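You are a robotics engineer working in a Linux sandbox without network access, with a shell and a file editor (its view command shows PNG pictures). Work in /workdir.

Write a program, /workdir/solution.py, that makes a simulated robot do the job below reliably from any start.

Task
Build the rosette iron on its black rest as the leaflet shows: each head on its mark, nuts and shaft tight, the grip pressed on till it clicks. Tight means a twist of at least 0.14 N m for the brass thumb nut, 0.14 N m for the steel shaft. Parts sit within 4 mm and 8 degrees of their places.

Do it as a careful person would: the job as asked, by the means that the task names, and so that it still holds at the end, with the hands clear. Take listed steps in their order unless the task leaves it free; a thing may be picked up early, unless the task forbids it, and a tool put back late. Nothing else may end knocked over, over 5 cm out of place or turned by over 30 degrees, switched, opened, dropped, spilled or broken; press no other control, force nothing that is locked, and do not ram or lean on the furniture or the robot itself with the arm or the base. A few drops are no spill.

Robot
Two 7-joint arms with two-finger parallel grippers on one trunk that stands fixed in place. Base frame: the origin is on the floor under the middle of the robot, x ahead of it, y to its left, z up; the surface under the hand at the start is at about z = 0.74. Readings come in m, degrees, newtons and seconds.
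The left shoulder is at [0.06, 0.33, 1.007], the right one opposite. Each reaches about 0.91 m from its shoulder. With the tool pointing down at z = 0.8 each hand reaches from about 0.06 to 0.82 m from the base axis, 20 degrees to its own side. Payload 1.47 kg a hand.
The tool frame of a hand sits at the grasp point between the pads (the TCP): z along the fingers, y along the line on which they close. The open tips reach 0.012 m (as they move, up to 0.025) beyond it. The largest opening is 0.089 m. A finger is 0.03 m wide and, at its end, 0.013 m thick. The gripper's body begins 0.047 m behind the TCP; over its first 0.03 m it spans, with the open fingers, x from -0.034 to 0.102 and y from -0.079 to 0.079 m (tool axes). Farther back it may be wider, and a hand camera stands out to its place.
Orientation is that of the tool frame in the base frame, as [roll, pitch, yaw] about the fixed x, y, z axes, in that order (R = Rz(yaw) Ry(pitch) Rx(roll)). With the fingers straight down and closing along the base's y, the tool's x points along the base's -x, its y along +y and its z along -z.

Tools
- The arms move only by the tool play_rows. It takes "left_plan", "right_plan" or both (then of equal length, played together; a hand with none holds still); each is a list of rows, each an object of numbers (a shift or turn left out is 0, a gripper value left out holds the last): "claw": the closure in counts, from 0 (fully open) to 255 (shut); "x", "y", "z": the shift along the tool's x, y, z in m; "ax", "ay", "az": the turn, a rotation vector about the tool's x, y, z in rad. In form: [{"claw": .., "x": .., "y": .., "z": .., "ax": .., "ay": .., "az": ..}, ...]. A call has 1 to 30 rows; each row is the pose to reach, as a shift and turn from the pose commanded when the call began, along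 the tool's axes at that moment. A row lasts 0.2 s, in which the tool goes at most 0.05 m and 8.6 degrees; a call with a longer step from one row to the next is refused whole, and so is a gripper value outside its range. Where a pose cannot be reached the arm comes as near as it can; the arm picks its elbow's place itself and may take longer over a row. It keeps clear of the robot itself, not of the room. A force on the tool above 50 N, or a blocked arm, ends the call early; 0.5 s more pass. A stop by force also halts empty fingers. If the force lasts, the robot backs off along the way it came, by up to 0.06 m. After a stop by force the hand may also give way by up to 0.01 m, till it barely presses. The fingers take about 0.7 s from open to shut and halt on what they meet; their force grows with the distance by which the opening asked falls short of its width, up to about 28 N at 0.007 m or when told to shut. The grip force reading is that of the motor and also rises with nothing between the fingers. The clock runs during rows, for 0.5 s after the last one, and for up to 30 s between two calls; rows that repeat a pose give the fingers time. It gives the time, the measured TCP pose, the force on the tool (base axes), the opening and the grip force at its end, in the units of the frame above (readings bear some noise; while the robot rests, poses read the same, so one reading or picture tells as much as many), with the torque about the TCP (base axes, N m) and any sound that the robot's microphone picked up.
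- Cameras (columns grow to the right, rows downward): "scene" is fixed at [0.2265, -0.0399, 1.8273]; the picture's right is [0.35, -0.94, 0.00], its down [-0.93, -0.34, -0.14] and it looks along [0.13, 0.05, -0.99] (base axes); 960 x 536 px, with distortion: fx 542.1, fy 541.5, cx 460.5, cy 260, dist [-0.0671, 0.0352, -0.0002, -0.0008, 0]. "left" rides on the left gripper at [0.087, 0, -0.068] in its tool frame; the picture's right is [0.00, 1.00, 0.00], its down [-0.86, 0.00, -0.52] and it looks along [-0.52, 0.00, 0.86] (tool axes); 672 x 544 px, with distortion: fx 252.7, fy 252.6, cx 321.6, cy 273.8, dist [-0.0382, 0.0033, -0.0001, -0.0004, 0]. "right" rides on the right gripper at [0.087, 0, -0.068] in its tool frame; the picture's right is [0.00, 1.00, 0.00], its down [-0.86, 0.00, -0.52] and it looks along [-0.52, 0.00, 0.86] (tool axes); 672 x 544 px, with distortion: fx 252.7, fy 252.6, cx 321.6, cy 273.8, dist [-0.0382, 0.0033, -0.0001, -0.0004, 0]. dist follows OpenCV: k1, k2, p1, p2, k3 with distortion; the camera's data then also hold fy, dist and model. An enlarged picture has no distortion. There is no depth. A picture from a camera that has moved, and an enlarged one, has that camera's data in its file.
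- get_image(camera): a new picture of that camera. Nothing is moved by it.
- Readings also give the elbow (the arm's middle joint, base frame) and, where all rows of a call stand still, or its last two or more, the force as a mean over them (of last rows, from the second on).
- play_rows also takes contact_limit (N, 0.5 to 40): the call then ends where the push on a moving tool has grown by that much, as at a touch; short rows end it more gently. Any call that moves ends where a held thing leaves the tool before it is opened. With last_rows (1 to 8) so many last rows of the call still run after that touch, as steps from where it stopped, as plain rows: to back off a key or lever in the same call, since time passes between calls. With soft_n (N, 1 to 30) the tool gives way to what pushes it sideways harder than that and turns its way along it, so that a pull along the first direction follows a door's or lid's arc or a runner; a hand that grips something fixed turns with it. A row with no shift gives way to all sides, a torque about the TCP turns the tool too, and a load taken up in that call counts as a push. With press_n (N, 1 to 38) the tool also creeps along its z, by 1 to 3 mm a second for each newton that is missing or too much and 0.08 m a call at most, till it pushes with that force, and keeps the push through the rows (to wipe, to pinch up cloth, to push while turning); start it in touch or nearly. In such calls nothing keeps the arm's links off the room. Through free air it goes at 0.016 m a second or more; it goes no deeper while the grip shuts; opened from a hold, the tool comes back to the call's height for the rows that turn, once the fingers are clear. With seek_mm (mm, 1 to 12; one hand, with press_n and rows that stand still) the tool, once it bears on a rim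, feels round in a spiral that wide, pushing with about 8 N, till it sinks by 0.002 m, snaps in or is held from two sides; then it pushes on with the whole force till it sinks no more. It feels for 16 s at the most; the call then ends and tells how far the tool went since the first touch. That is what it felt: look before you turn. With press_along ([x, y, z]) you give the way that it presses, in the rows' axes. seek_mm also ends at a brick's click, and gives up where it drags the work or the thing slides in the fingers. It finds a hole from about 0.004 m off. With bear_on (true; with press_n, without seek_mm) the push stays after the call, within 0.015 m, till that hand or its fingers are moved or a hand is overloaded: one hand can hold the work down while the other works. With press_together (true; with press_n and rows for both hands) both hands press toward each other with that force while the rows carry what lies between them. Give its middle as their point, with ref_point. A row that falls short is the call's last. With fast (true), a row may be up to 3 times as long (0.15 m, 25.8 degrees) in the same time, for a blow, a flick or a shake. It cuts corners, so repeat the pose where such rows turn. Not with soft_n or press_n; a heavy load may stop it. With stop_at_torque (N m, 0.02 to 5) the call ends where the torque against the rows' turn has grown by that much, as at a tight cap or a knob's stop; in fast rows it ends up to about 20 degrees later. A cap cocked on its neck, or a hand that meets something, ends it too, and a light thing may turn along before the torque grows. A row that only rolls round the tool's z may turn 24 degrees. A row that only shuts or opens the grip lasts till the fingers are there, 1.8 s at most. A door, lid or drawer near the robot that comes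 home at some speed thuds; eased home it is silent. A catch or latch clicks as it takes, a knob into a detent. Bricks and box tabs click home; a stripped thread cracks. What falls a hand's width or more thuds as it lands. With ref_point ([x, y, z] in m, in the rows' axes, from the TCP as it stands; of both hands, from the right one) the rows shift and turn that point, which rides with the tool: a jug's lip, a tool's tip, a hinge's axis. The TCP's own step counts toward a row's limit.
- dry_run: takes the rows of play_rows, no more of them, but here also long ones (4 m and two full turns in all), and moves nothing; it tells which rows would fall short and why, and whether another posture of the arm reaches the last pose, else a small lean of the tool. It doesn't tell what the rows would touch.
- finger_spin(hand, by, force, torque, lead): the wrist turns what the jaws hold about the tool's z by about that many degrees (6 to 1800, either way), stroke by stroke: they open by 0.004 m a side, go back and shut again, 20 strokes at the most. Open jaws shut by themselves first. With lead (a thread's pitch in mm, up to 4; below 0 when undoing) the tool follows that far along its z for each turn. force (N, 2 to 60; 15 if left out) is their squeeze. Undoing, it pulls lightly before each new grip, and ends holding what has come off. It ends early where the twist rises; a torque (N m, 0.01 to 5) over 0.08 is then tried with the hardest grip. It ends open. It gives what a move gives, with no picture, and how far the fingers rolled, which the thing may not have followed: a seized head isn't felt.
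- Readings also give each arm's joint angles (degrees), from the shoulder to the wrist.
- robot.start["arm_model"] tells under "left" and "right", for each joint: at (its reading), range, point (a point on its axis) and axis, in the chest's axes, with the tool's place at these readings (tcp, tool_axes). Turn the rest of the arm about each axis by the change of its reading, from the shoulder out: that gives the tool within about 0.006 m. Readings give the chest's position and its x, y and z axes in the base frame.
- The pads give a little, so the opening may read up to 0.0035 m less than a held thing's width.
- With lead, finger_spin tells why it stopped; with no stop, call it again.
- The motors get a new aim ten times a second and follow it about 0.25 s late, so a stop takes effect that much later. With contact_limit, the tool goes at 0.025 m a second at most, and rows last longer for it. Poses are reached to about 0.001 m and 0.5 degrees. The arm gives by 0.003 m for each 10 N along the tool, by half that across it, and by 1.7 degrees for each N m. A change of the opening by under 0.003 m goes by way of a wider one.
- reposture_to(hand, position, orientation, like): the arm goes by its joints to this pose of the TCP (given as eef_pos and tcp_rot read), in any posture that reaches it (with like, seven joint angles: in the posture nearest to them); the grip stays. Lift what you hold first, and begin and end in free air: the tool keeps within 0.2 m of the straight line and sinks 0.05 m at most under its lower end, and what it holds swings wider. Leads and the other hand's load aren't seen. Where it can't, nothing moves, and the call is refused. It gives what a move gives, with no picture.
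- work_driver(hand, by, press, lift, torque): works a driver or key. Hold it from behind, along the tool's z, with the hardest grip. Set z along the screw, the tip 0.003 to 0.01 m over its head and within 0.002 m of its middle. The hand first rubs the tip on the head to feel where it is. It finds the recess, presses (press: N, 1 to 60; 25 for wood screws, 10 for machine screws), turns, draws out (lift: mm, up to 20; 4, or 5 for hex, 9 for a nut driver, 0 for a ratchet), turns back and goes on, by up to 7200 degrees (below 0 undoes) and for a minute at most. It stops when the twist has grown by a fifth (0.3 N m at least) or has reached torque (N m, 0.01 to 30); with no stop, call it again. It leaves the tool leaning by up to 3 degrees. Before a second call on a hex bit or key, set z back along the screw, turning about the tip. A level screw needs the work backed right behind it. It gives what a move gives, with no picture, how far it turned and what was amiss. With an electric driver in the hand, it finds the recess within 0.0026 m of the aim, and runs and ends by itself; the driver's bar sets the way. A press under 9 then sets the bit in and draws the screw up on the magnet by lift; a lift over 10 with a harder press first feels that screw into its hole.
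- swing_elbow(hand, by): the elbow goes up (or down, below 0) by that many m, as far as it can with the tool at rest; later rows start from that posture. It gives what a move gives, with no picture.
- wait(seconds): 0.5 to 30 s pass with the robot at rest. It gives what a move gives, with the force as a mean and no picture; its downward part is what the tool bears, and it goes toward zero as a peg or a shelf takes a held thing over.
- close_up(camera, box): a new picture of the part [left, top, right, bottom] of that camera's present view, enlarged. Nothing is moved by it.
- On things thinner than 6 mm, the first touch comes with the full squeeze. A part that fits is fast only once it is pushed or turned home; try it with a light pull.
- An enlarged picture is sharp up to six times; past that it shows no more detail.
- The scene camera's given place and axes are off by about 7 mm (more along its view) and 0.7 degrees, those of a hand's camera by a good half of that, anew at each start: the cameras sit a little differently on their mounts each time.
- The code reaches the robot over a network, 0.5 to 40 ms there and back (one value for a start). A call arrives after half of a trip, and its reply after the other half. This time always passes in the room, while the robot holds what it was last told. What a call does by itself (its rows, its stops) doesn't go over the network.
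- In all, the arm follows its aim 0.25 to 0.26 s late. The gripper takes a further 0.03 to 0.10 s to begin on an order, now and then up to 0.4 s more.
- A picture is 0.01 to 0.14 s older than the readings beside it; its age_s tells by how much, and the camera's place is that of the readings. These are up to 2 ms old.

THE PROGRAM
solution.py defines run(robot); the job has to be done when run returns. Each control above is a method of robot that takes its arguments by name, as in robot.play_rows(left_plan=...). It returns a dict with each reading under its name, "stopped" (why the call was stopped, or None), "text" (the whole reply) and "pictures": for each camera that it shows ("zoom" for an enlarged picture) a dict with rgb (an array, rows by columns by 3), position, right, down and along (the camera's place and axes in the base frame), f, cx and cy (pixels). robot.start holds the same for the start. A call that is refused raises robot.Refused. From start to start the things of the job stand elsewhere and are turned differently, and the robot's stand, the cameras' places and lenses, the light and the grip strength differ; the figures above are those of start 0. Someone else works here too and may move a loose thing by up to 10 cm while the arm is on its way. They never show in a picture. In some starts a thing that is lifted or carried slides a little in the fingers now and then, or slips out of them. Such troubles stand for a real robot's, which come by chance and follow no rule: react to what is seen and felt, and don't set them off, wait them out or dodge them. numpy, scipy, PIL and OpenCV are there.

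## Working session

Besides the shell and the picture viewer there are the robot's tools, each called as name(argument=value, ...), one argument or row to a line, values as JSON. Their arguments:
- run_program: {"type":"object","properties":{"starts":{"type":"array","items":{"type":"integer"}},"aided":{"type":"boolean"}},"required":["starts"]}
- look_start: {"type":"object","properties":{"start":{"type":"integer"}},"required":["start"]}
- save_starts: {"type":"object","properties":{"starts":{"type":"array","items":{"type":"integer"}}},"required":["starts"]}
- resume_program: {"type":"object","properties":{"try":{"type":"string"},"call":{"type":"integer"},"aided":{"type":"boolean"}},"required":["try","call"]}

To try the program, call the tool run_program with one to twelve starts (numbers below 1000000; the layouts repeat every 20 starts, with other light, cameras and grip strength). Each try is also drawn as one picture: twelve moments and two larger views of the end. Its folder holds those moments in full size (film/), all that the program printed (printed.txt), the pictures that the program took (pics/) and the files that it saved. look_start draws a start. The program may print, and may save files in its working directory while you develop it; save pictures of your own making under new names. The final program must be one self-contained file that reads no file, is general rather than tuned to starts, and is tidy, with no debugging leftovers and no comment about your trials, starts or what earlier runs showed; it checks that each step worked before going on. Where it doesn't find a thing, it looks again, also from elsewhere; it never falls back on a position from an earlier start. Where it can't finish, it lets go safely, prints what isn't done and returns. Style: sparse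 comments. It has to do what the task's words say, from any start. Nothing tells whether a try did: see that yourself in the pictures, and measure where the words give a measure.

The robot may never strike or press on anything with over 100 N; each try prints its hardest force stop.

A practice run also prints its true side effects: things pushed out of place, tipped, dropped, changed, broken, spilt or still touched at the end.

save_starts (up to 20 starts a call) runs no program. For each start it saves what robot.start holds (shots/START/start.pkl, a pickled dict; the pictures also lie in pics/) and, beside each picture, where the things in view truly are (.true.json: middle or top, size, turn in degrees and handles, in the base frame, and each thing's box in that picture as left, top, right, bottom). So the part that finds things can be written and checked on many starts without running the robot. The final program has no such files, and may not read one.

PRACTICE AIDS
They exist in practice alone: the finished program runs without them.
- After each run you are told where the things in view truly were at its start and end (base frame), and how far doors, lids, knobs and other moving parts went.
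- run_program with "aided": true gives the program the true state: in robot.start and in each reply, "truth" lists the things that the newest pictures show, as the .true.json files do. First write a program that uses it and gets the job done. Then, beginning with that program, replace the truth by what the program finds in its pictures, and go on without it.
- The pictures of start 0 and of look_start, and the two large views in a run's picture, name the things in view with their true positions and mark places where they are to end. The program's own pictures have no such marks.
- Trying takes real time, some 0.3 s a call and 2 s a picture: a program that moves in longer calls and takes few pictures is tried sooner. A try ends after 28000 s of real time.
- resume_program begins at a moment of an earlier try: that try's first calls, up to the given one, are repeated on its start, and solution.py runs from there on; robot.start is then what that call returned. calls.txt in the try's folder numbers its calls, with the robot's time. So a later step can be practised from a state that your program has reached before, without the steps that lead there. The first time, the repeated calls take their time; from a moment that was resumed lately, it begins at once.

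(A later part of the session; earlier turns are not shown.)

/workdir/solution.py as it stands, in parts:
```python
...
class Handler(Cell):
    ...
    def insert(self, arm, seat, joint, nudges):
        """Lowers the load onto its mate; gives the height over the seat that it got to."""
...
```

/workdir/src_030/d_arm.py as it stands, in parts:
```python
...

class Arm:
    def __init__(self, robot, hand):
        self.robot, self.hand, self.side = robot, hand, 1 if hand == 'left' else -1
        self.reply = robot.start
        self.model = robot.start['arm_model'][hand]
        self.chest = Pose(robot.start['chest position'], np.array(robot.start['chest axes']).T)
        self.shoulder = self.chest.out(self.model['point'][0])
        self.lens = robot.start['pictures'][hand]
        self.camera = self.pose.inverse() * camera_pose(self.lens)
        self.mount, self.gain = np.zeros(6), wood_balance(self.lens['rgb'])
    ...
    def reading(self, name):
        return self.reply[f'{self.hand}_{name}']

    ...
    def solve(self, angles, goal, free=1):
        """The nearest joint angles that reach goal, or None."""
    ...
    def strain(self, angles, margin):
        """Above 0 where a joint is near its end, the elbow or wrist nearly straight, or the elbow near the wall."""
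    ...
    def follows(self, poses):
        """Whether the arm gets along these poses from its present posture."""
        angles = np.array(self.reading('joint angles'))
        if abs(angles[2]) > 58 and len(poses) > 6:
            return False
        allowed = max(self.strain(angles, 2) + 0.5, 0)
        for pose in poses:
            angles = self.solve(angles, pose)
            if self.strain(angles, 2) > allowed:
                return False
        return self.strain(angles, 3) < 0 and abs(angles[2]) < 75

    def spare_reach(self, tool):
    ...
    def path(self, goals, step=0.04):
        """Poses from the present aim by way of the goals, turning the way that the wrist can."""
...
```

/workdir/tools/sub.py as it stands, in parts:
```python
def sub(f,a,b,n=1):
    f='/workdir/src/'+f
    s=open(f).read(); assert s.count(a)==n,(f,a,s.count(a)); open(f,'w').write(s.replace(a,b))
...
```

```bash
cd /workdir && cat src/g_hands.py
```

```text
# ---------------------------------------------------------------- handling parts

BACK_OFF = Pose([0, 0, -0.08])


def grasp(kind, yaw, lean=0):
    """The tool's pose in the frame of the part that it is to hold."""
    part = PARTS[kind]
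    return pointing_down(UP * part.pinch * MM, yaw, lean) * Pose(UP * (part.depth * MM - finger_tip(part.width * MM)))


def levelled(pose):
    """The nearest pose that is upright or upside down."""
    way = UP * np.sign(pose.R[2, 2])
    return Pose(pose.p, turn(np.cross(pose.R[:, 2], way)) @ pose.R)


def askew(hold):
    return 180 - hold.tilt


def releases(kind, hold):
    """(cost, tool pose) of letting a part go over the origin at each lean: upright, or else as it lies best."""
    part, shape = PARTS[kind], SHAPES[kind]
    hull, cloud = hand_hull(part.width * MM + 0.012, part.width * MM), hold.out(shape.cloud[::3])
    margin = np.where(hull[:, 2] > 0.015, 1.5 * MM, 6 * MM)
    square = np.arctan2(hold.R[0, 2], -hold.R[2, 2]) / DEG
    options = []
    for lean in wrap(square + np.arange(0, 360, 4)):
        if abs(lean) < 72:
            tool = pointing_down([0, 0, 0], 0, lean)
            foot, held = (cloud @ tool.R[2]).min(), tool * hold
            drop, tilt = max(foot - (hull @ tool.R[2] - margin).min(), 0), held.tilt
            if tilt < part.stands:
                cost = tilt / 3
            elif tilt < part.overturns:
                cost = 75 + max(tilt - part.lies, (part.lies - tilt) * shape.height / 0.05) / 2
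            else:
                cost = 160 + (180 - tilt) / 4
            tool.p -= [*held.out([0, 0, shape.height / 2])[:2], foot - drop]
            options.append((cost + (drop / MM) ** 2 / 8 * (1 + 4 * (part.stands < 10)) + lean ** 2 / 500, tool))
    return options


@cache
def righting(kind, lean):
    """The cost of the best release after a grasp at this lean."""
    return min(cost for cost, _ in releases(kind, grasp(kind, 0, lean).inverse()))


class Handler(Cell):
    def fetch(self, kind, seat):
        """Takes a part of this kind so that it can be brought to the seat; stands it up or nearer first."""
        for _ in range(7):
            arm, thing = min(product(self.arms, self.candidates(kind)), key=lambda pair: self.effort(*pair, seat))
            self.take_turn(arm)
            self.examine(arm, thing, seat)
            try:
                self.pick(arm, thing, seat)
            except NoRoom:
                self.make_room(arm, thing, seat)
                continue
            if askew(arm.load.pose) < 28 and self.spare(arm, seat.p) > 0:
                with suppress(NoRoom):
                    self.placing(arm, seat)
                    return arm
            self.bench.shunned.append(thing.middle)
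            self.set_down(arm, seat)
        raise Trouble(f'the {kind} could not be taken upright')

    def spare(self, arm, place):
        """The arm's reach to spare over a place, less a safe distance from the other hand."""
        reach = arm.spare_reach(pointing_down([*place[:2], place[2] + 0.12], 0))
        return min(reach - 0.015, self.leeway(arm, place) - 0.27)

    def effort(self, arm, thing, seat):
        here, there = self.spare(arm, thing.pose.p), self.spare(arm, seat.p)
        return (2 * (here < 0) - 20 * min(here, 0) + (there < 0) - 3 * min(here, there, 0.08) + 0.1 * arm.parked
                + thing.pose.tilt / 100 + 1.5 * thing.failures.count(arm.hand) - 0.5 * min(thing.score, 1.5)
                - 5 * self.bench.on_rest(thing.middle) * (len(thing.failures) < 2))

    def plan_grasp(self, arm, thing, seat, slack=0.0):
        """The grasp with room for the fingers that is most nearly square; in a tight place, a narrow one."""
        kind, part, pose = thing.kind, PARTS[thing.kind], thing.pose.raised(slack)
        hull = hand_hull(thing.opening, part.width * MM)
        tips = hull[hull[:, 2] > 0.015]
        zs = np.arange(part.pinch - 12, part.pinch + 12, 0.5) * MM
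        band = np.outer(zs[np.interp(zs, *thing.shape.profile.T, left=0, right=0) > (part.width / 2 - 0.4) * MM], UP)
        floor, reach = thing.lowest + slack + MM, finger_tip(part.width * MM) - (1.5 if thing.hemmed_in else 2.5) * MM
        tips_crowding, body_crowding = (self.bench.crowding(points, thing) for points in (tips, BODY))

        def make(option):
            square, offset = option
            hand = Pose(square.out(offset), square.R)
            tool, (x, _, z) = pose * hand, hand.into(band).T
            covered = np.count_nonzero((np.abs(x) < 14 * MM) & (z < reach))
            if covered > 6 and tool.out(tips)[:, 2].min() > floor and tips_crowding(tool) < CLASH:
                cloud = hand.into(thing.shape.cloud)
                if not any(inside_hand(cloud, gap).any() for gap in ((part.width + 3) * MM, thing.opening)):
                    above = self.short_of(tool, thing)
                    return tool if arm.spare_reach(above) > 0.008 and body_crowding(above) < CLASH else None
            return None

        try:
            return self.choose(arm, self.grasps(arm, thing, seat), hull, thing, make)
        except NoRoom:
            if thing.hemmed_in:
                raise
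        thing.hemmed_in = True
        return self.plan_grasp(arm, thing, seat, slack)

    def grasps(self, arm, thing, seat):
        """(cost, (grasp, offset from it)) of the ways to take a part as it lies."""
        kind, pose = thing.kind, thing.pose
        yaws = np.arange(0, 360, 90 if kind == 'cross' else 15)
        if kind != 'cross' and abs(pose.tilt - 90) < 74:
            uphill = np.arctan2(pose.R[2, 1], pose.R[2, 0]) / DEG
            yaws = uphill + (yaws if kind == 'nut' and abs(pose.tilt - 90) > 50 else np.array([0, 180]))
        tried = [tool.R[:, 1] for tool in self.bench.bad_grasps if thing.covers(tool.p, 0.02)]
        offsets = list(product((0, -4, 4, -7, 7, -10, 10, -12, 12), (0, 0.2, 0.4, 0.6, 0.8)))
        for yaw, lean in product(yaws, range(-180, 180, 6)):
            square = grasp(kind, yaw, lean)
            tool = pose * square
            if tool.tilt > 117:
                cost = righting(kind, lean) + min(abs(lean), 30) / 3 + 8 * (lean != 0) + (180 - tool.tilt) ** 2 / 300
                cost += 40 * (abs(tool.R[2, 1]) + sum((tool.R[:, 1] @ way) ** 2 for way in tried))
                if thing.shape.period == 360 and pose.tilt < 30:
                    cost += 40 * (abs(arm.twist(seat * grasp(kind, yaw))) > 140)
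                dear = 1.8 if tool.tilt > 160 else 0.8
                for shift, lift in offsets:
                    offset = shift * MM, 0, -lift * PARTS[kind].depth * MM
                    yield cost + dear * abs(shift) + 12 * lift, (square, offset)

    def short_of(self, tool, thing):
        """The pose from which the fingers go in."""
        top = max(thing.pose.out(thing.shape.cloud)[:, 2].max() + 0.01, BENCH + 0.05)
        lowest = tool.out([[-0.015, 0, 0.025], [0.015, 0, 0.025], [0.114, 0, -0.05]])[:, 2].min()
        return tool * Pose([0, 0, (top - lowest) / tool.R[2, 2]])

    def examine(self, arm, thing, seat):
        """Measures a loose part in a picture from above and one from where the fingers would go in."""
        part, yaw = PARTS[thing.kind], split_turn(arm.aim.R)[0]
        thing.failures.append(arm.hand)
        with suppress(NoRoom):
            yaw = split_turn(self.plan_grasp(arm, thing, seat, 0.005).R)[0]
        wide = self.look_over(arm, thing.middle, 0.27, yaw)
        self.take_stock(wide)
        if thing in self.bench.loose:
            try:
                above = self.short_of(self.plan_grasp(arm, thing, seat, 0.005), thing)
                self.travel(arm, above, gap=thing.opening)
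            except NoRoom:
                self.look_over(arm, thing.middle, 0.22, yaw + 120)
            pose, score = self.measure([wide, arm.look(thing.bounds(0.012))], thing)
            if score > (0.65 if self.bench.on_rest(thing.middle, 0.02) else 0.85) * part.least:
                floor = POCKETS if thing.kind == 'nut' and self.bench.on_rest(pose.p) else BENCH
                thing.pose = pose.raised(max(floor - Thing(thing.kind, pose).lowest, 0))
                return
        self.bench.doubt(thing)
        self.look_for(arm, thing.kind, [thing.middle])
        raise Trouble(f'the {thing.kind} is not where it was')

    def measure(self, views, thing):
        """Fits a loose part to two views; a nut or the guard may lie any way up."""
        kind, shape = thing.kind, thing.shape
        shifts = lattice(np.eye(3), 7.5, 7.5, 7.5, step=1.5 * MM)
        if self.bench.on_rest(thing.middle):
            sight = unit(views[0].eye.p - thing.middle)
            shifts = np.vstack([shifts + far * sight for far in np.arange(0, 0.07, 0.012)])
        guesses = [[thing.pose]]
        if kind in ('nut', 'guard'):
            tilts = (PARTS[kind].lies, *PARTS[kind].falls) if kind == 'nut' else ()
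            groups = [[R] for R in shape.attitudes((0, 180), 360)]
            groups += [shape.attitudes([tilt], 20) for tilt in tilts if tilt < 180]
            guesses += [[Pose(thing.middle, R) * Pose(-UP * shape.height / 2) for R in group] for group in groups]
        elif thing.pose.tilt > 30:
            hinge = unit(np.cross(UP, thing.pose.R[:, 2]))
            lying = turn(hinge * (PARTS[kind].lies - thing.pose.tilt) * DEG) @ thing.pose.R
            guesses.append([Pose(thing.middle, lying) * Pose(-UP * shape.height / 2)])
        found = []
        for poses in guesses:
            starts = poses[:1] + scan(views, shape, poses, shifts, 2 if len(poses) == 1 else 4, 0.7)
            pose, score = best_fit(views, shape, starts, (4, 4, 4, 8, 8, 8), keep=2)
            slant = 90 - abs(pose.tilt - 90)
            if slant >= (10 if kind == 'nut' else 2):
                found.append((pose, score))
            if slant < 10:
                found.append(fit(views, shape, levelled(pose), (2, 2, 2, 0.01, 0.01, 3), blurs=(0.7, 0.5, 0.35, 0.22)))
        expected = 180 * any(thing.covers(place, 0.01) for place in self.bench.overturned)
        bias = 0.04 if kind == 'nut' else 0.015
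        return max(found, key=lambda pair: pair[1] + bias * (abs(pair[0].tilt - expected) < 1))

    def pick(self, arm, thing, seat):
        part = PARTS[thing.kind]
        tool = self.plan_grasp(arm, thing, seat)
        above = self.short_of(tool, thing)
        if not self.go_near(arm, above, thing.opening):
            if fit([arm.look(thing.bounds(0.012))], thing.shape, thing.pose, (1, 1, 1, 2, 2, 2))[1] < 0.6 * part.least:
                raise Trouble(f'the {thing.kind} has moved')
        if arm.touch(tool, 4, 4 * MM):
            if np.linalg.norm(arm.pose.p - tool.p) > 2 * MM:
                self.bench.bad_grasps.append(tool)
                arm.move(above, step=0.02)
                raise Trouble(f'the fingers met something beside the {thing.kind}')
            arm.move(arm.aim.raised(1.5 * MM), settle=0)
        arm.grip()
        if abs(arm.gap - part.width * MM) > 3.5 * MM:
            self.bench.bad_grasps.append(tool)
            arm.grip(thing.opening)
            arm.move(above, step=0.02)
            self.bench.doubt(thing)
            self.look_for(arm, thing.kind, [thing.middle])
            raise Trouble(f'the fingers missed the {thing.kind}')
        hold = arm.pose.inverse() * thing.pose
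        pinch = hold.out(UP * part.pinch * MM)
        R = turn(np.cross(hold.R[:, 2], unit(hold.R[:, 2] * [1, 0, 1]))) @ hold.R
        self.bench.loose = [other for other in self.bench.loose
                            if other is not thing and (other.kind != thing.kind or part.count > 1)]
        arm.load = Thing(thing.kind, Pose([pinch[0], arm.jaws[1], pinch[2]], R) * Pose(-UP * part.pinch * MM))
        arm.source = thing.middle

    def make_room(self, arm, thing, seat):
        """Pushes a part out of a tight place, or else takes its nearest neighbour away."""
        neighbours = [other for other in self.bench.loose if other is not thing and other.covers(thing.middle, 0.1)]
        if len(thing.failures) % 4 or not neighbours:
            with suppress(NoRoom):
                return self.push(arm, thing, *self.plan_push(arm, thing))
        if not neighbours:
            raise NoRoom(f'the {arm.hand} hand cannot get at the {thing.kind}')
        other = min(neighbours, key=lambda other: np.hypot(*(other.middle - thing.middle)[:2]) - other.shape.height / 2)
        self.examine(arm, other, seat)
        self.pick(arm, other, seat)
        self.bench.shunned += [other.middle, thing.middle]
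        self.set_down(arm, seat)

    def plan_push(self, arm, thing, length=0.045):
        """Where the shut fingers start, just behind the part or else on top of it, and where they end."""
        hull, cloud = hand_hull(0, 0), thing.pose.out(thing.shape.cloud[::3])
        room, crowding = self.bench.elbow_room(thing), self.bench.crowding(hull, thing)
        top, options, ends = cloud[:, 2].max() - thing.lowest + 2 * MM, [], {}
        rises = [rise for rise in (2 * MM, 7 * MM, 15 * MM) if rise < top - 6 * MM] + [top] * (thing.kind == 'nut')
        for heading in range(0, 360, 15):
            way = np.r_[polar(1, heading * DEG), 0]
            free = [self.bench.grid.read(room, cloud + share * length * way) for share in (0.2, 0.5, 1, 1.3)]
            rubbing = np.mean(np.array(free) == 0)
            if rubbing > 0.04:
                continue
            for swing, lean, rise in product(range(0, 360, 45), (0, 20, 40), rises):
                tool = pointing_down([0, 0, 0], heading + swing, lean)
                hand = tool.out(hull)
                foot = hand[hand[:, 2] < hand[:, 2].min() + 3 * MM]
                tool.p += (thing.middle - foot.mean(0)) * [1, 1, 0] + UP * (thing.lowest + rise - hand[:, 2].min())
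                if rise < top:
                    low = tool.out(hull[hand[:, 2] < hand[:, 2].min() + top - rise])
                    tool.p -= way * ((low @ way).max() - (cloud @ way).min() + 3 * MM)
                else:
                    tool.p += way * max(np.ptp(foot @ way) / 2 - 4 * MM, 0)
                cost = 2000 * (max(0.05 - np.min(free[2:]), 0) + rubbing) + rise / MM + lean / 4 + 6 * (swing % 90 > 0)
                options.append((cost, (tool, way * (length + 3 * MM), rise == top)))

        def make(option):
            tool, shift, on_top = option
            ends[tool] = Pose(tool.p + shift, tool.R), on_top
            passing = [tool.raised(0.02), Pose(tool.p + shift / 2, tool.R), ends[tool][0]]
            return tool if all(crowding(pose) < CLASH and arm.spare_reach(pose) > 0.01 for pose in passing) else None
        start = self.choose(arm, options, hull, thing, make)
        return start, *ends[start]

    def push(self, arm, thing, start, end, on_top):
        self.travel(arm, start.raised(0.06), gap=0.0)
        felt = arm.touch(start.raised(-0.012 * on_top), 3, 4 * MM)
        if felt == on_top or abs(arm.pose.p[2] - start.p[2]) < 2 * MM:
            arm.move(arm.aim.raised(-MM if on_top else MM), settle=0)
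            arm.touch(Pose([*end.p[:2], arm.aim.p[2]], end.R), 10, 4 * MM)
        back = 3 * MM * (UP if on_top else unit(start.p - end.p))
        arm.move(Pose(arm.aim.p + back, end.R), Pose(arm.aim.p + back + 0.06 * UP, end.R), step=0.02)
        self.bench.loose.remove(thing)
        self.look_for(arm, thing.kind, [thing.middle + end.p - start.p])
        for other in self.bench.loose:
            if other.kind == thing.kind and other.covers(thing.middle, 0.06):
                other.failures = thing.failures

    def go_near(self, arm, tool, gap=None):
        """Straight to a pose if it is close by, else by way of free air; tells whether it was close."""
        near = distances([tool.p], [arm.aim.p])[0, 0] < 0.015 and angle_between(tool, arm.aim) < 20
        if near:
            arm.move(tool, gap=gap)
        else:
            self.travel(arm, tool, gap)
        return near

    def placing(self, arm, seat):
        """The seat, turned by the part's symmetry to suit the wrist."""
        hold, width = arm.load.pose, PARTS[arm.load.kind].width * MM
        clear = seat.raised(4 * MM)
        options = [(0, clear.spun(yaw) * hold.inverse()) for yaw in range(0, 360, arm.load.shape.period or 15)]
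        return (self.choose(arm, options, hand_hull(width + 0.012, width)) * hold).raised(-4 * MM)

    def present(self, arm, seat, height, around):
        """Brings the load over its seat and takes a picture of both."""
        self.go_near(arm, (seat * arm.load.pose.inverse()).raised(height))
        held = Thing(arm.load.kind, arm.pose * arm.load.pose)
        view = arm.look(np.vstack([held.bounds(8 * MM), held.bounds(0) - self.sag(arm) * UP, around]))
        self.check_hold(arm, view)
        return view

    def by_thin_end(self, arm):
        return arm.gap < (PARTS[arm.load.kind].width - 4) * MM

    def sag(self, arm):
        """How far below its known place the load may hang."""
        return max(0.025, arm.load.slide * self.by_thin_end(arm))

    def check_hold(self, arm, view):
        """Finds how the load lies in the fingers; it may have slid and swung about the pads."""
        load, part, axes = arm.load, PARTS[arm.load.kind], view.tool.R
        taken = view.tool * load.pose
        pose, score = fit([view], load.shape, taken, (0.8, 0.5, 0.4, 0.5, 0.7, 2), axes)
        sunk, sunk_score = fit([view], load.shape, taken, (0.6, 0.5, 4, 0.5, 0.7, 2), levelled(view.tool).R)
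        if sunk.p[2] < taken.p[2] - 1.5 * MM and sunk_score > 0.94 * score:
            pose, score = sunk, sunk_score
        pinch = Pose(load.pose.out(UP * part.pinch * MM))
        swung = [view.tool * pinch * Pose([0, 0, 0], turn([0, pitch * DEG, 0])) * pinch.inverse() * load.pose
                 for pitch in range(-24, 25, 4)]
        slide = (load.slide / MM / 2 + 3) if self.by_thin_end(arm) else min(load.shape.height / MM / 2, 18)
        shifts = lattice(axes, 5 + slide * abs(axes[2, 0]), 0, slide + 3) - slide * MM * UP
        starts = scan([view], load.shape, swung, shifts, 5)
        slid, slid_score = best_fit([view], load.shape, starts, (3, 0.5, 3, 0.5, 4, 2), axes)
        if slid_score > 1.15 * score + 0.02:
            pose, score = slid, slid_score
        load.score = score / part.least
        if load.score < 0.6:
            raise Trouble(f'the {load.kind} does not lie in the fingers as it was taken')
        load.pose = view.tool.inverse() * pose
        if askew(load.pose) < 10:
            arm.jaws[1] += 0.5 * (load.pose.out(UP * part.pinch * MM)[1] - arm.jaws[1])

    def insert(self, arm, seat, joint, nudges):
        """Lowers the load onto its mate; gives the height over the seat that it got to."""
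        hold = arm.load.pose
        for nudge in nudges:
            tool = Pose(seat.p + [*nudge, 0], seat.R) * hold.inverse()
            arm.move(tool.raised(max(arm.aim.p[2] - tool.p[2], joint.entry + 3 * MM)))
            for limit in (3, 4, 5):
                arm.touch(tool.raised(joint.low - 2 * MM), limit, 2 * MM)
                height = (arm.pose * hold).p[2] - seat.p[2]
                if height < joint.high or arm.reading('wrist_force')[2] > 2 and height > joint.entry - 2.5 * MM:
                    break
            if height < joint.high:
                break
            arm.move(tool.raised(max(height, joint.entry) + 3 * MM), step=0.02, settle=0)
        return height

    def let_go(self, arm):
        thing, arm.load = Thing(arm.load.kind, arm.pose * arm.load.pose), None
        arm.grip(PARTS[thing.kind].width * MM + 0.012)
        return thing

    def withdraw(self, arm, thing):
        away = self.short_of(arm.aim, thing) * Pose([0, 0, -0.012])
        back = arm.aim.into(away.p)[2]
        if back < BACK_OFF.p[2] and arm.aim.tilt < 135:
            away = arm.aim * BACK_OFF
        if back < 0:
            arm.move(self.lifted(arm, away, 0), step=0.025)

    def plan_set_down(self, arm, seat):
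        """The tool's pose for letting the load go at a free place; if not upright, where it can be taken aslant."""
        load, part = arm.load, PARTS[arm.load.kind]
        takers = [other for other in self.arms if self.spare(other, seat.p) > 0]
        hull = hand_hull(part.width * MM + 0.012, part.width * MM)
        crowding = self.bench.crowding(hull)

        def allowed(place):
            far = distances([place], [arm.shoulder])[0, 0] > 0.36
            return far and self.spare(arm, place) > 0.01 and any(self.spare(other, place) > 0.01 for other in takers)

        def make(option):
            spot, swing, tool = option
            tool = upright(spot, arm.bearing(spot) + swing) * tool
            held = tool * load.pose
            again = pointing_down(spot + 0.042 * UP, np.arctan2(held.R[1, 2], held.R[0, 2]) / DEG, -30)
            if held.tilt > part.stands and (abs(arm.twist(again)) > 125 or arm.spare_reach(again) < 0.045
                                            or crowding(again) > CLASH or arm.posture(again) is None):
                return None
            away = tool * BACK_OFF
            if arm.spare_reach(away) < 0.005 or crowding(away) > CLASH:
                return None
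            return None if tool.tilt < 150 and arm.posture(away) is None else tool

        spots = self.bench.free_spots(arm.aim.p, max(load.shape.reach, load.shape.height / 3), allowed)
        options = [(cost + k / 2, (spot, swing, tool)) for (cost, tool), (k, spot), swing
                   in product(releases(load.kind, load.pose), enumerate(spots), range(-150, 151, 30))]
        return self.choose(arm, options, hull, make=make)

    def set_down(self, arm, seat):
        load = arm.load
        clear = max(0.05, load.slide + 0.02)
        for _ in range(3):
            tool, hold = self.plan_set_down(arm, seat), load.pose
            self.travel(arm, tool.raised(clear), beyond=[tool, tool * BACK_OFF])
            bounds = Thing(load.kind, arm.pose * hold).bounds(0.02)
            with suppress(Trouble):
                self.check_hold(arm, arm.look(np.vstack([bounds, bounds - self.sag(arm) * UP])))
            if angle_between(load.pose, hold) < 3:
                break
        arm.touch(tool.raised(-0.008), 3, 2 * MM)
        if load.score > 0.6 and Thing(load.kind, arm.pose * load.pose).lowest > self.bench.level(tool.p) + 0.012:
            self.bench.shunned.append(tool.p)
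            load.score = 0
            arm.move(tool.raised(clear), step=0.02)
            raise Trouble(f'something is in the way of the {load.kind}')
        thing = self.let_go(arm)
        self.bench.overturned = [thing.middle] * bool(thing.pose.tilt > PARTS[thing.kind].overturns)
        if thing.pose.tilt < 5:
            self.bench.loose.append(Thing(thing.kind, levelled(thing.pose)))
        self.withdraw(arm, thing)
        if thing.pose.tilt >= 5:
            self.look_for(arm, thing.kind, [thing.middle])
```

```bash
cd /workdir && cat src/h_job.py && cat src/z_dev.py
```

```text
# ---------------------------------------------------------------- the leaflet's steps

SHOULDER, CROSS_TOP, HUB_TOP, GUARD_SEAT, GRIP_SEAT = 0.046, 0.004, 0.018, 0.048, 0.059
NUDGES = [np.zeros((1, 2)), np.vstack([[0, 0], polar(1.3 * MM, np.arange(0, 360, 90) * DEG)]),
          polar(2.2 * MM, np.arange(30, 360, 60) * DEG)]

# heights over the seat: where the part first meets its mate, and between which it has gone on
Joint = namedtuple('Joint', 'entry low high')
JOINTS = {kind: Joint(*np.array(heights) * MM) for kind, heights in {
    **dict.fromkeys(HEADS, (4, -3, 1.8)), 'cross': (20, -3, 2), 'nut': (16, 3.2, 9), 'shaft': (12, 2, 9),
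    'guard': (47, -3, 2), 'grip': (43, -3, 20)}.items()}

NUT_PITCH, NUT_TURNS, SHAFT_PITCH, SHAFT_TURNS = 1.0 * MM, 6, 1.25 * MM, 4
PUSH, LIFT, SNUG, TIGHT = 14, 6, 0.1, 0.2


def kind_of_part(name):
    return name.split()[-1]


class Job(Handler):
    def __init__(self, robot):
        super().__init__(robot)
        self.started, self.fast = set(), set()

    def mates(self, name):
        return {'cross': HEADS, 'nut': name.split()[:1], 'shaft': ['cross'], 'guard': ['shaft'],
                'grip': ['shaft']}.get(kind_of_part(name), [])

    def seat(self, name, arm):
        """Where a part ends up, from what is known of its mates."""
        kind, mates = kind_of_part(name), [self.bench.built[mate].pose for mate in self.mates(name)]
        if kind in HEADS:
            return arm.rest * SEATS[kind]
        if kind == 'cross':
            studs = np.array([complex(*pose.p[:2]) for pose in mates])
            yaw = np.angle(-((studs - studs.mean()) ** 4).sum()) / 4 / DEG
            return upright([studs.mean().real, studs.mean().imag, POCKETS + SHOULDER], yaw)
        height = {'nut': CROSS_TOP, 'shaft': HUB_TOP, 'guard': HUB_TOP + GUARD_SEAT, 'grip': HUB_TOP + GRIP_SEAT}[kind]
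        return upright([*mates[0].out(0.1 * UP * (kind in ('guard', 'grip')))[:2], POCKETS + SHOULDER + height])

    def locate(self, view, name, spread=(1, 1, 0.2, 0.2, 0.2, 2)):
        """Refreshes the pose of a part that is already built in; tells whether it was seen."""
        thing = self.bench.built[name]
        pose, score = fit([view], thing.shape, thing.pose, spread, blurs=(1.0, 0.6, 0.35, 0.22))
        if score > 0.6 * PARTS[thing.kind].least:
            thing.pose = pose
        return thing.pose is pose

    def nearest_arm(self, thing, seat):
        arm = min(self.arms, key=lambda arm: self.effort(arm, thing, seat))
        self.take_turn(arm)
        return arm

    def sits(self, thing, seat):
        off, joint = seat.inverse() * thing.pose, JOINTS[thing.kind]
        square = thing.kind not in HEADS or abs(wrap(off.yaw, thing.shape.period)) < 4
        level = off.tilt < (2.5 if thing.shape.period else 8)
        return square and level and np.hypot(*off.p[:2]) < 3 * MM and joint.low - MM < off.p[2] < joint.high + MM

    def place(self, name):
        """Puts a part onto its mates and sees that it sits there."""
        kind, bench = kind_of_part(name), self.bench
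        seat = self.seat(name, self.arms[0])
        there = [thing for thing in bench.loose if thing.kind == kind and thing.covers(seat.p, 3 * MM)]
        if there:
            arm = self.nearest_arm(there[0], seat)
            self.examine(arm, there[0], seat)
            if self.sits(there[0], self.seat(name, arm)):
                bench.loose.remove(there[0])
                bench.built[name] = there[0]
                return
        arm = self.fetch(kind, seat)
        seat = self.lower(arm, name)
        thing = self.let_go(arm)
        self.withdraw(arm, thing)
        view = arm.look(thing.bounds(8 * MM))
        heights = np.arange(thing.pose.p[2], seat.p[2], -2 * MM)[1:] if kind == 'grip' else []
        starts = [thing.pose] + [upright([*seat.p[:2], z]) for z in heights]
        thing.pose, score = best_fit([view], thing.shape, starts, (1.5, 1.5, 0.5, 2, 2, 4))
        if score < 0.6 * PARTS[kind].least or not self.sits(thing, seat):
            bench.loose.append(thing)
            raise Trouble(f'the {kind} does not sit in its place')
        thing.pose = upright([*thing.pose.p[:2], (seat if thing.shape.period else thing.pose).p[2]], thing.pose.yaw)
        bench.built[name] = thing

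    def lower(self, arm, name):
        """Brings the load to its seat and gives the seat; the hand still holds it."""
        kind = arm.load.kind
        joint, mates = JOINTS[kind], self.mates(name)
        for nudges in NUDGES:
            seat = self.placing(arm, self.seat(name, arm))
            things = [self.bench.built[mate] for mate in mates] or [Thing(kind, seat)]
            view = self.present(arm, seat, joint.entry + 0.034, np.vstack([thing.bounds(0) for thing in things]))
            for mate in mates:
                self.locate(view, mate)
            if askew(arm.load.pose) > 32 or abs(arm.gap - PARTS[kind].width * MM) > 5 * MM:
                raise Trouble(f'the {kind} has shifted in the fingers')
            seat = self.placing(arm, self.seat(name, arm))
            self.arms[0].clicked = self.arms[1].clicked = False
            height = self.insert(arm, seat, joint, nudges)
            if joint.low < height < joint.high:
                return seat
            arm.move(arm.aim.raised(max(joint.entry + 0.01 - height, 0.002)), step=0.02, settle=0)
            if kind == 'nut' and height < joint.low:
                arm.load.pose = arm.load.pose * Pose(UP * arm.load.shape.height, np.diag([1.0, -1, -1]))
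                raise Trouble('the nut did not catch the thread; it may be upside down')
        raise Trouble(f'the {kind} did not go on')

    def straddle(self, name, height, width, lean=0, shift=0, orbit=0):
        """Brings an open hand round a built part, the tips about this height over its seat."""
        thing = self.bench.built[name]
        arm = self.nearest_arm(thing, thing.pose)
        thing.failures.append(arm.hand)
        hand = pointing_down([0, 0, 0], 0, lean) * Pose(np.array([shift, 0, 4 * MM - finger_tip(width)]) - arm.jaws)
        opening, seat = width + 0.01, self.seat(name, arm).raised(height + 4 * MM)

        def make(yaw):
            ends = [seat.spun(yaw - way) * hand for way in (0, orbit)]
            roomy = all(arm.spare_reach(self.short_of(end, thing)) > 0.01 and abs(arm.twist(end)) < 150 for end in ends)
            return ends[0] if roomy and arm.posture(ends[1]) is not None else None

        now = split_turn(arm.aim.R)[0]
        options = [(abs(swing) / 200, now + swing) for swing in range(-180, 180, 15)]
        swept = [(hand.inverse() * upright([0, 0, 0], -share * orbit) * hand).out(BODY) for share in (0, 0.33, 0.67, 1)]
        tool = self.choose(arm, options, np.vstack(swept), thing, make)
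        self.go_near(arm, self.short_of(tool, thing) * Pose([0, 0, -0.012]), opening)
        view = arm.look(np.vstack([self.bench.built[other].bounds(0) for other in (name, *self.mates(name))]))
        for mate in self.mates(name):
            self.locate(view, mate)
        centre = self.seat(name, arm).p + UP * (height + 4 * MM)
        tool = Pose(tool.p + centre - seat.p, tool.R)
        above = self.short_of(tool, thing)
        arm.move(above)
        if arm.touch(tool, 5, 3 * MM) and np.linalg.norm(arm.pose.p - tool.p) > 1.5 * MM:
            arm.move(above, step=0.02)
            raise Trouble(f'the fingers did not get round the {thing.kind}')
        thing.failures.pop()
        span = (arm.twist(tool) - orbit, arm.twist(tool)) if lean else (-150, 150)
        return arm, Stance(centre, hand.inverse().p, np.round(hand.R.T @ -UP, 9), opening, *span)

    def run_down(self, arm, stance, degrees, pitch):
        strokes = int(np.ceil(degrees / 300))
        for _ in range(strokes):
            if arm.drive(stance, degrees / strokes, 24, PUSH, pitch, SNUG):
                break

    def pull_tight(self, arm, stance, stroke, push):
        """Turns on slowly till the twist is felt, and felt again at once."""
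        for limit in [TIGHT] * 3 + [0.85 * TIGHT] * 5:
            if arm.drive(stance, stroke, stroke / 26, push, 0, limit) and arm.drive(stance, 39, 3, push, 0, limit):
                return
        raise Trouble('the thread does not come tight')

    def head_error(self, arm, head):
        """How far a head is turned off its mark, anticlockwise."""
        thing = self.bench.built[head]
        view = arm.look(thing.bounds(3 * MM))
        spun = [thing.pose.spun(yaw) for yaw in range(0, thing.shape.period, 3)]
        starts = scan([view], thing.shape, spun, lattice(np.eye(3), 1, 1, 0))
        pose, score = best_fit([view], thing.shape, starts, (1, 1, 0.2, 0.2, 0.2, 4))
        if score < 0.2:
            raise Trouble(f'the {head} head is not seen')
        thing.pose = pose
        return wrap(pose.yaw - arm.rest.yaw, thing.shape.period)

    def true_up(self, arm, head, stance):
        """Turns a head onto its mark by its loose nut, which it follows when slightly lifted."""
        error, follows = self.head_error(arm, head) - 0.8, 1.0
        for _ in range(8):
            if abs(error) < 2.2:
                break
            stroke = np.clip(error / follows, -130, 50)
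            stance = stance._replace(centre=np.r_[self.bench.built[head].pose.p[:2], stance.centre[2]])
            arm.drive(stance, stroke, max(3, abs(stroke) / 25), -LIFT, 0, SNUG if stroke > 0 else None)
            before, error = error, self.head_error(arm, head) - 0.8
            follows = np.clip((before - error) / stroke, 0.7 * follows, 1)

    def tighten_nut(self, name):
        """The head tends to turn along, so it is turned back before the nut is pulled tight."""
        head, nut = name.split()[0], self.bench.built[name]
        arm, stance = self.straddle(name, 4 * MM, PARTS['nut'].width * MM)
        if name not in self.started:
            self.started.add(name)
            self.run_down(arm, stance, 360 * NUT_TURNS - 80, NUT_PITCH)
        for _ in range(4):
            self.true_up(arm, head, stance)
            self.pull_tight(arm, stance, 108, PUSH)
            if abs(self.head_error(arm, head)) < 4:
                self.fast.add(name)
                break
            arm.drive(stance, -70, 4, PUSH)
        nut.pose = self.seat(name, arm)
        self.withdraw(arm, nut)
        if name not in self.fast:
            raise Trouble(f'the {head} head does not stay on its mark')

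    def tighten_shaft(self, name):
        """Runs it down by the stem, then takes the knurled foot from aslant, where the fingers have more purchase."""
        shaft = self.bench.built[name]
        arm, stance = self.straddle(name, 42 * MM, PARTS['shaft'].width * MM)
        self.run_down(arm, stance, 360 * SHAFT_TURNS + 360, SHAFT_PITCH)
        shaft.pose = self.seat(name, arm)
        self.withdraw(arm, shaft)
        arm, stance = self.straddle(name, 4 * MM, 23 * MM, -36, 7 * MM, 54)
        self.pull_tight(arm, stance, 54, 0)
        self.fast.add(name)
        self.withdraw(arm, shaft)

    def press_grip(self, name):
        """Presses on the grip's top, unless it has already clicked home in the fingers."""
        grip = self.bench.built[name]
        if self.clicked() and grip.pose.p[2] < self.seat(name, self.arms[0]).p[2] + 3 * MM:
            self.fast.add(name)
            return
        arm = self.nearest_arm(grip, grip.pose)
        seat = self.seat(name, arm)
        top = pointing_down(seat.p + UP * (grip.shape.height + finger_tip(0)), split_turn(arm.aim.R)[0])
        self.go_near(arm, top.raised(JOINTS['grip'].high + 0.012))
        arm.grip()
        for force in (6, 12, 20):
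            felt = arm.touch(top.raised(-0.018), force, MM)
            if felt and abs(arm.pose.p[2] - top.p[2]) < 3 * MM and (self.clicked() or force == 20):
                self.fast.add(name)
                break
        arm.move(top.raised(0.04), step=0.02)
        if name not in self.fast:
            raise Trouble('the grip did not click home')

    def clicked(self):
        return any(arm.clicked for arm in self.arms)

    def steps(self):
        """(what, method, part, where it is noted once done), in the leaflet's order."""
        built, fast = self.bench.built, self.fast
        steps = [(f'the {kind} head on its mark', self.place, kind, built) for kind in HEADS]
        steps += [('the cross on the studs', self.place, 'cross', built)]
        for head in sorted(HEADS, key=lambda kind: self.spare(self.arms[1], (self.bench.rest * SEATS[kind]).p)):
            steps += [(f'a nut on the {head} head', self.place, f'{head} nut', built),
                      (f'the nut on the {head} head tight', self.tighten_nut, f'{head} nut', fast)]
        return steps + [('the shaft on the cross', self.place, 'shaft', built),
                        ('the shaft tight', self.tighten_shaft, 'shaft', fast),
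                        ('the guard on the shaft', self.place, 'guard', built),
                        ('the grip on the shaft', self.place, 'grip', built),
                        ('the grip pressed home', self.press_grip, 'grip', fast)]

    def recover(self, name):
        """Frees the hands after a trouble, and looks for what has fallen."""
        for arm in self.arms:
            load, arm.load, where = arm.load, None, arm.pose
            if load:
                arm.grip()
                arm.load = load if arm.gap > 3 * MM else None
            if arm.balked:
                self.free_arm(arm)
            if arm.load:
                self.set_down(arm, self.bench.rest)
                if self.bench.built and 'cross' not in self.bench.built and self.bench.on_rest(where.p):
                    self.check_heads(arm, self.look_over_rest(arm))
            elif load:
                self.after_fall(arm, name, Thing(load.kind, where * load.pose))

    def look_over_rest(self, arm):
        return self.look_over(arm, self.bench.rest.p, 0.27, split_turn(arm.aim.R)[0])

    def after_fall(self, arm, name, thing):
        bench, kind = self.bench, thing.kind
        start, end = arm.source, thing.middle
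        if bench.on_rest(end, 0.06):
            view = self.look_over_rest(arm)
            seat = upright(self.seat(name, arm).p, thing.pose.yaw)
            rise = JOINTS[kind].entry / 2
            starts = scan([view], thing.shape, [seat.raised(rise)], lattice(np.eye(3), 4, 4, rise / MM + 2))
            self.admit(Search(view, bench), Thing(kind, best_fit([view], thing.shape, starts, (3, 3, 3, 4, 4, 6))[0]))
            if 'cross' not in bench.built:
                self.check_heads(arm, view)
            self.take_stock(view, kind)
        if bench.lacks(kind):
            self.look_for(arm, kind, [start + share * (end - start) for share in (0.1, 0.55, 1, 1.4)])

    def check_heads(self, arm, view):
        for kind in [kind for kind in HEADS if kind in self.bench.built]:
            head = self.bench.built[kind]
            if not (self.locate(view, kind, (2, 2, 0.5, 2, 2, 4)) and self.sits(head, self.seat(kind, arm))):
                self.bench.loose.append(self.bench.built.pop(kind))

    def build(self):
        """Works through the steps; gives those that are not done."""
        steps, failures = self.steps(), Counter()
        while todo := [step for step in steps if step[2] not in step[3]]:
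            what, method, name, _ = todo[0]
            if failures[what] >= 14:
                break
            try:
                self.recover(name)
                method(name)
            except Exception as trouble:
                print(f'{what}: {trouble}')
                failures[what] += 7 if isinstance(trouble, Lost) else 1
        return [step[0] for step in todo]

    def clear_hands(self):
        for arm in self.arms:
            for _ in range(2):
                with suppress(Exception):
                    if arm.load:
                        self.set_down(arm, self.bench.rest)
            with suppress(Exception):
                if arm.load:
                    arm.touch(arm.aim.raised(BENCH - arm.aim.p[2]), 3, 4 * MM)
                    self.withdraw(arm, self.let_go(arm))
            for _ in range(2):
                with suppress(Exception):
                    if arm.balked:
                        self.free_arm(arm)
                    self.park(arm)


def run(robot):
    job = Job(robot)
    for _ in range(3):
        try:
            job.set_up()
            break
        except Exception as trouble:
            print(f'Looking round: {trouble}')
    else:
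        print('Not done: no part of the iron is built.')
        return
    left = job.build()
    job.clear_hands()
    print(f'Not done: {"; ".join(left)}.' if left else 'The iron is built.')


# ================= development only
import pickle, time, traceback, sys, builtins
np.set_printoptions(precision=2, suppress=True, linewidth=200)
class Halt(BaseException): pass
class Dev:
    cap = 2400; out = None; views = []; t = 0; truth = []; n = 0
def say(*a):
    if Dev.out is None: Dev.out = open('trace.txt', 'w')
    builtins.print(f'[{Dev.n} {Dev.t:.0f}]', *a, file=Dev.out, flush=True)
def ps(p): return f'{np.round(p.p * 1000, 1)} yaw {p.yaw:.1f} tilt {p.tilt:.1f}'
class Spy:
    def __init__(s, robot): s.r = robot; s.start = robot.start; s.Refused = robot.Refused
    def __getattr__(s, name):
        def f(**kw):
            try: r = getattr(s.r, name)(**kw)
            except s.Refused as e: say('REFUSED', name, str(e)[:300]); raise
            Dev.n += 1; Dev.t = r.get('t', Dev.t)
            if Dev.t > Dev.cap: raise Halt
            if 'truth' in r and r['truth']: Dev.truth = r['truth']
            h = kw.get('hand') or ('left' if 'left_plan' in kw else 'right' if 'right_plan' in kw else None)
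            extra = ' | '.join(x for x in r['text'].split('\n') if not x.startswith(('t:', 'left_', 'right_', 'chest', 'left joints', 'right joints', 'stops so', 'truth')))
            if h and name != 'dry_run':
                o = {k: v for k, v in kw.items() if not k.endswith('_plan') and k not in ('hand', 'like', 'position', 'orientation', 'ref_point')}
                say('    ', h[0], name, len(kw.get(h + '_plan', [])), o or '', np.round(np.array(r[h + '_eef_pos']) * 1000, 1), r[h + '_tcp_rot'], 'F', r[h + '_wrist_force'], 'Mz', r[h + '_moment'][2], 'gap', r[h + '_finger_gap'], 'q', np.round(r[h + '_joint angles']).astype(int).tolist(), extra[:330].replace('the force on the tool changed by as much as was asked', 'TOUCH').replace('; the commanded pose now lies on the row\'s line, as far along as the tool', ''))
            return r
        return f
def hook(cls, name, after=None, before=None):
    old = getattr(cls, name) if isinstance(cls, type) else cls[name]
    def new(*a, **k):
        if before: before(*a, **k)
        r = old(*a, **k)
        if after: after(r, *a, **k)
        return r
    if isinstance(cls, type): setattr(cls, name, new)
    else: cls[name] = new
def truth_of(kind, pose):
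    c = pose.out([0, 0, SHAPES[kind].height / 2]); T = [t for t in Dev.truth if kind in t['name']]
    if not T: return ''
    t = min(T, key=lambda t: np.linalg.norm(c - t['centre']))
    return f"ERR {np.round((c - t['centre']) * 1000, 1)} tyaw {wrap(t['yaw'] + 90 - pose.yaw, SHAPES[kind].period or 1e-9):.1f} ttilt {t['tilt']}"
def note_view(v, arm, points):
    v.n = Dev.n
    fr = sys._getframe(2)
    Dev.views.append(dict(n=Dev.n, hand=arm.hand, tag=fr.f_code.co_name, pic={k: x for k, x in v.picture.items() if k != 'rgb'}, tool=(v.tool.p, v.tool.R), gap=v.gap, mount=arm.mount, gain=arm.gain,
        load=arm.load and (arm.load.kind, arm.load.pose.p, arm.load.pose.R), truth=Dev.truth, built={k: (t.kind, t.pose.p, t.pose.R) for k, t in (JOB[0].bench.built if JOB[0].bench else {}).items()},
        loose=[(t.kind, t.pose.p, t.pose.R, t.score) for t in (JOB[0].bench.loose if JOB[0].bench else [])], rest=arm.rest and (arm.rest.p, arm.rest.R)))
    say('  look', arm.hand, fr.f_code.co_name, 'f', v.f)
    pickle.dump(Dev.views, open('views.pkl', 'wb'))
JOB = []
hook(Arm, 'look', note_view)
hook(Job, '__init__', lambda r, s, robot: JOB.append(s))
hook(globals(), 'calibrate', lambda r, v: say('CAL', r[0][:3] * 1e3, r[0][3:] / DEG, ps(r[1]), 'rms', round(r[2] * 1e3, 3)))
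hook(Cell, 'take_stock', lambda r, s, v, lost=None: say('  stock', lost, len(r), ', '.join(f'{t.kind} {t.pose.p[0]:.3f} {t.pose.p[1]:.3f} t{t.pose.tilt:.0f} {t.score:.2f}' for t in s.bench.loose if lost in (None, t.kind))) or lost and say('  LOST', lost, 'truth', [(t['centre'], t['tilt']) for t in Dev.truth if lost in t['name'] and abs(t['centre'][2] - 0.805) > 0.0005], 'known', [(np.round(t.middle, 3).tolist(), round(t.pose.tilt), round(t.score, 2)) for t in s.bench.loose if t.kind == lost]))
hook(Handler, 'measure', lambda r, s, v, t: say('  measure', t.kind, ps(r[0]), f'score {r[1]:.2f}', truth_of(t.kind, r[0])))
hook(Handler, 'pick', lambda r, s, arm, *a: say('  picked', arm.hand, arm.load.kind, ps(arm.load.pose), 'lean', round(180 - arm.aim.tilt)))
hook(Handler, 'let_go', lambda r, s, arm: say('  released', r.kind, ps(r.pose), 'lean', round(180 - arm.aim.tilt)))
hook(Handler, 'check_hold', lambda r, s, arm, v: say('  hold', arm.load.kind, ps(arm.load.pose), f'score {arm.load.score:.2f}', truth_of(arm.load.kind, v.tool * arm.load.pose)), lambda s, arm, v: say('  prior', ps(arm.load.pose)))
hook(Handler, 'insert', lambda r, s, arm, seat, *a: say('  inserted', arm.load.kind, round(r * 1e3, 1)), lambda s, arm, seat, *a: say('  insert at', ps(seat)))
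hook(Job, 'locate', lambda r, s, v, name, *a: say('  locate', name, r, ps(s.bench.built[name].pose), f'score {match(v, s.bench.built[name].shape, s.bench.built[name].pose):.2f}', truth_of(s.bench.built[name].kind, s.bench.built[name].pose)))
hook(Job, 'sits', lambda r, s, t, seat: say('  sits', r, t.kind, ps(seat.inverse() * t.pose), truth_of(t.kind, t.pose)))
hook(Job, 'head_error', lambda r, s, arm, head: say('  HEAD', head, arm.hand[0], round(r, 1), [(t['yaw']) for t in Dev.truth if np.hypot(*(np.array(t['centre'][:2]) - s.bench.built[head].pose.p[:2])) < 0.012]))
for _m in ('place', 'tighten_nut', 'tighten_shaft', 'press_grip'):
    hook(Job, _m, lambda r, s, name: say('DONE', name, f'cpu {time.process_time():.0f}'), lambda s, name, _m=_m: say('STEP', _m, name))
import builtins
def print(*a):
    e = sys.exc_info()[1]
    if e is not None and not isinstance(e, Halt):
        say('TROUBLE', *a)
        if not isinstance(e, Trouble): say(traceback.format_exc())
    builtins.print(f'[{Dev.n}]', *[str(x)[:110] for x in a])
_run = run
def run(robot):
    try:
        _run(Spy(robot))
    except Halt:
        print('halted')
    except BaseException:
        say(traceback.format_exc()); raise
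    finally:
        print('t', Dev.t, 'calls', Dev.n, 'cpu', round(time.process_time()))
```

```bash
cd /workdir && cat tools/sub.py && cat tools/build.sh && python3 - <<'E'
import sys; sys.path.insert(0,'tools')
from sub import *
sub('d_arm.py','''        angles = np.array(self.reading('joint angles'))
        if abs(angles[2]) > 58 and len(poses) > 6:
            return False
        allowed = max(self.strain(angles, 2) + 0.5, 0)
        for pose in poses:
            angles = self.solve(angles, pose)
            if self.strain(angles, 2) > allowed:
                return False
        return self.strain(angles, 3) < 0 and abs(angles[2]) < 75
''','''        angles = np.array(self.reading('joint angles'))
        allowed, nearest = max(self.strain(angles, 2) + 0.5, 0), min(from_singular(angles) - 1, 24)
        for pose in poses:
            angles = self.solve(angles, pose)
            if self.strain(angles, 2) > allowed or from_singular(angles) < nearest:
                return False
        return self.strain(angles, 3) < 0 and abs(angles[2]) < (62 if self.load else 42)
''')
sub('d_arm.py','''class Arm:
''','''def from_singular(angles):
    """How many degrees the shoulder is from the posture at which the elbow may swing either way."""
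    return np.hypot(angles[1], 90 - abs(angles[2]))


class Arm:
''')
E
tools/build.sh && grep -n "from_singular" solution.py; cat tools/ja.py | head -30
```

```text
def sub(f,a,b,n=1):
    f='/workdir/src/'+f
    s=open(f).read(); assert s.count(a)==n,(f,a,s.count(a)); open(f,'w').write(s.replace(a,b))
def between(f,a,b,new):
    f='/workdir/src/'+f
    s=open(f).read(); i=s.index(a); j=s.index(b,i) if b else len(s); open(f,'w').write(s[:i]+new+s[j:])
#!/bin/bash
# usage: build.sh [final | extra files]
cd /workdir
if [ "$1" = final ]; then cat src/[a-y]_*.py > solution.py; else cat src/[a-y]_*.py src/z_dev.py "$@" > solution.py; fi
python3 -c "
import runpy; runpy.run_path('/workdir/solution.py')" && wc -l solution.py
2236 solution.py
704:def from_singular(angles):
792:        allowed, nearest = max(self.strain(angles, 2) + 0.5, 0), min(from_singular(angles) - 1, 24)
795:            if self.strain(angles, 2) > allowed or from_singular(angles) < nearest:
import sys,time; sys.path.insert(0,'/workdir/tools')
from lv import *
class R: pass
def job_at(run,n):
    s=int(run.split('start')[1]); r=R(); r.start=pickle.load(open(f'/workdir/shots/{s%20}/start.pkl','rb')); j=Job(r)
    V=pickle.load(open(f'/workdir/runs/{run}/views.pkl','rb')); V=[v for v in V if v['n']<=n]
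    rest=Pose(*[v for v in V if v['rest']][-1]['rest']); j.bench=Bench(rest)
    for arm,away in zip(j.arms,(0.34,-0.48)):
        arm.home=pointing_down([0.42,rest.p[1]+away,1.04],0); arm.wall=j.bench.high[1]-5*MM; arm.aim=arm.home; arm.rest=rest
    for w in views(run,['look_over'],[v['n'] for v in V]): j.bench.note_ground(Search(w,j.bench))
    v=V[-1]; j.last=v
    j.bench.loose=[Thing(k,Pose(p,R_),s) for k,p,R_,s in v['loose']]
    j.bench.built={k:Thing(a,Pose(p,R_)) for k,(a,p,R_) in v['built'].items()}
    for a in j.arms:
        if a.hand==v['hand']: a.aim=Pose(*v['tool'])
    return j
def hmap(j,name='/workdir/v/m.png'):
    H=j.bench.heights(); im=cv2.applyColorMap(np.uint8(np.clip(np.sqrt(np.maximum(H-BENCH,0)/0.15),0,1)*255),cv2.COLORMAP_JET)[...,::-1]
    im=np.ascontiguousarray(im.transpose(1,0,2)[::-1,::-1]); Image.fromarray(im).resize((im.shape[1]*3//2,im.shape[0]*3//2),0).save(name)
```

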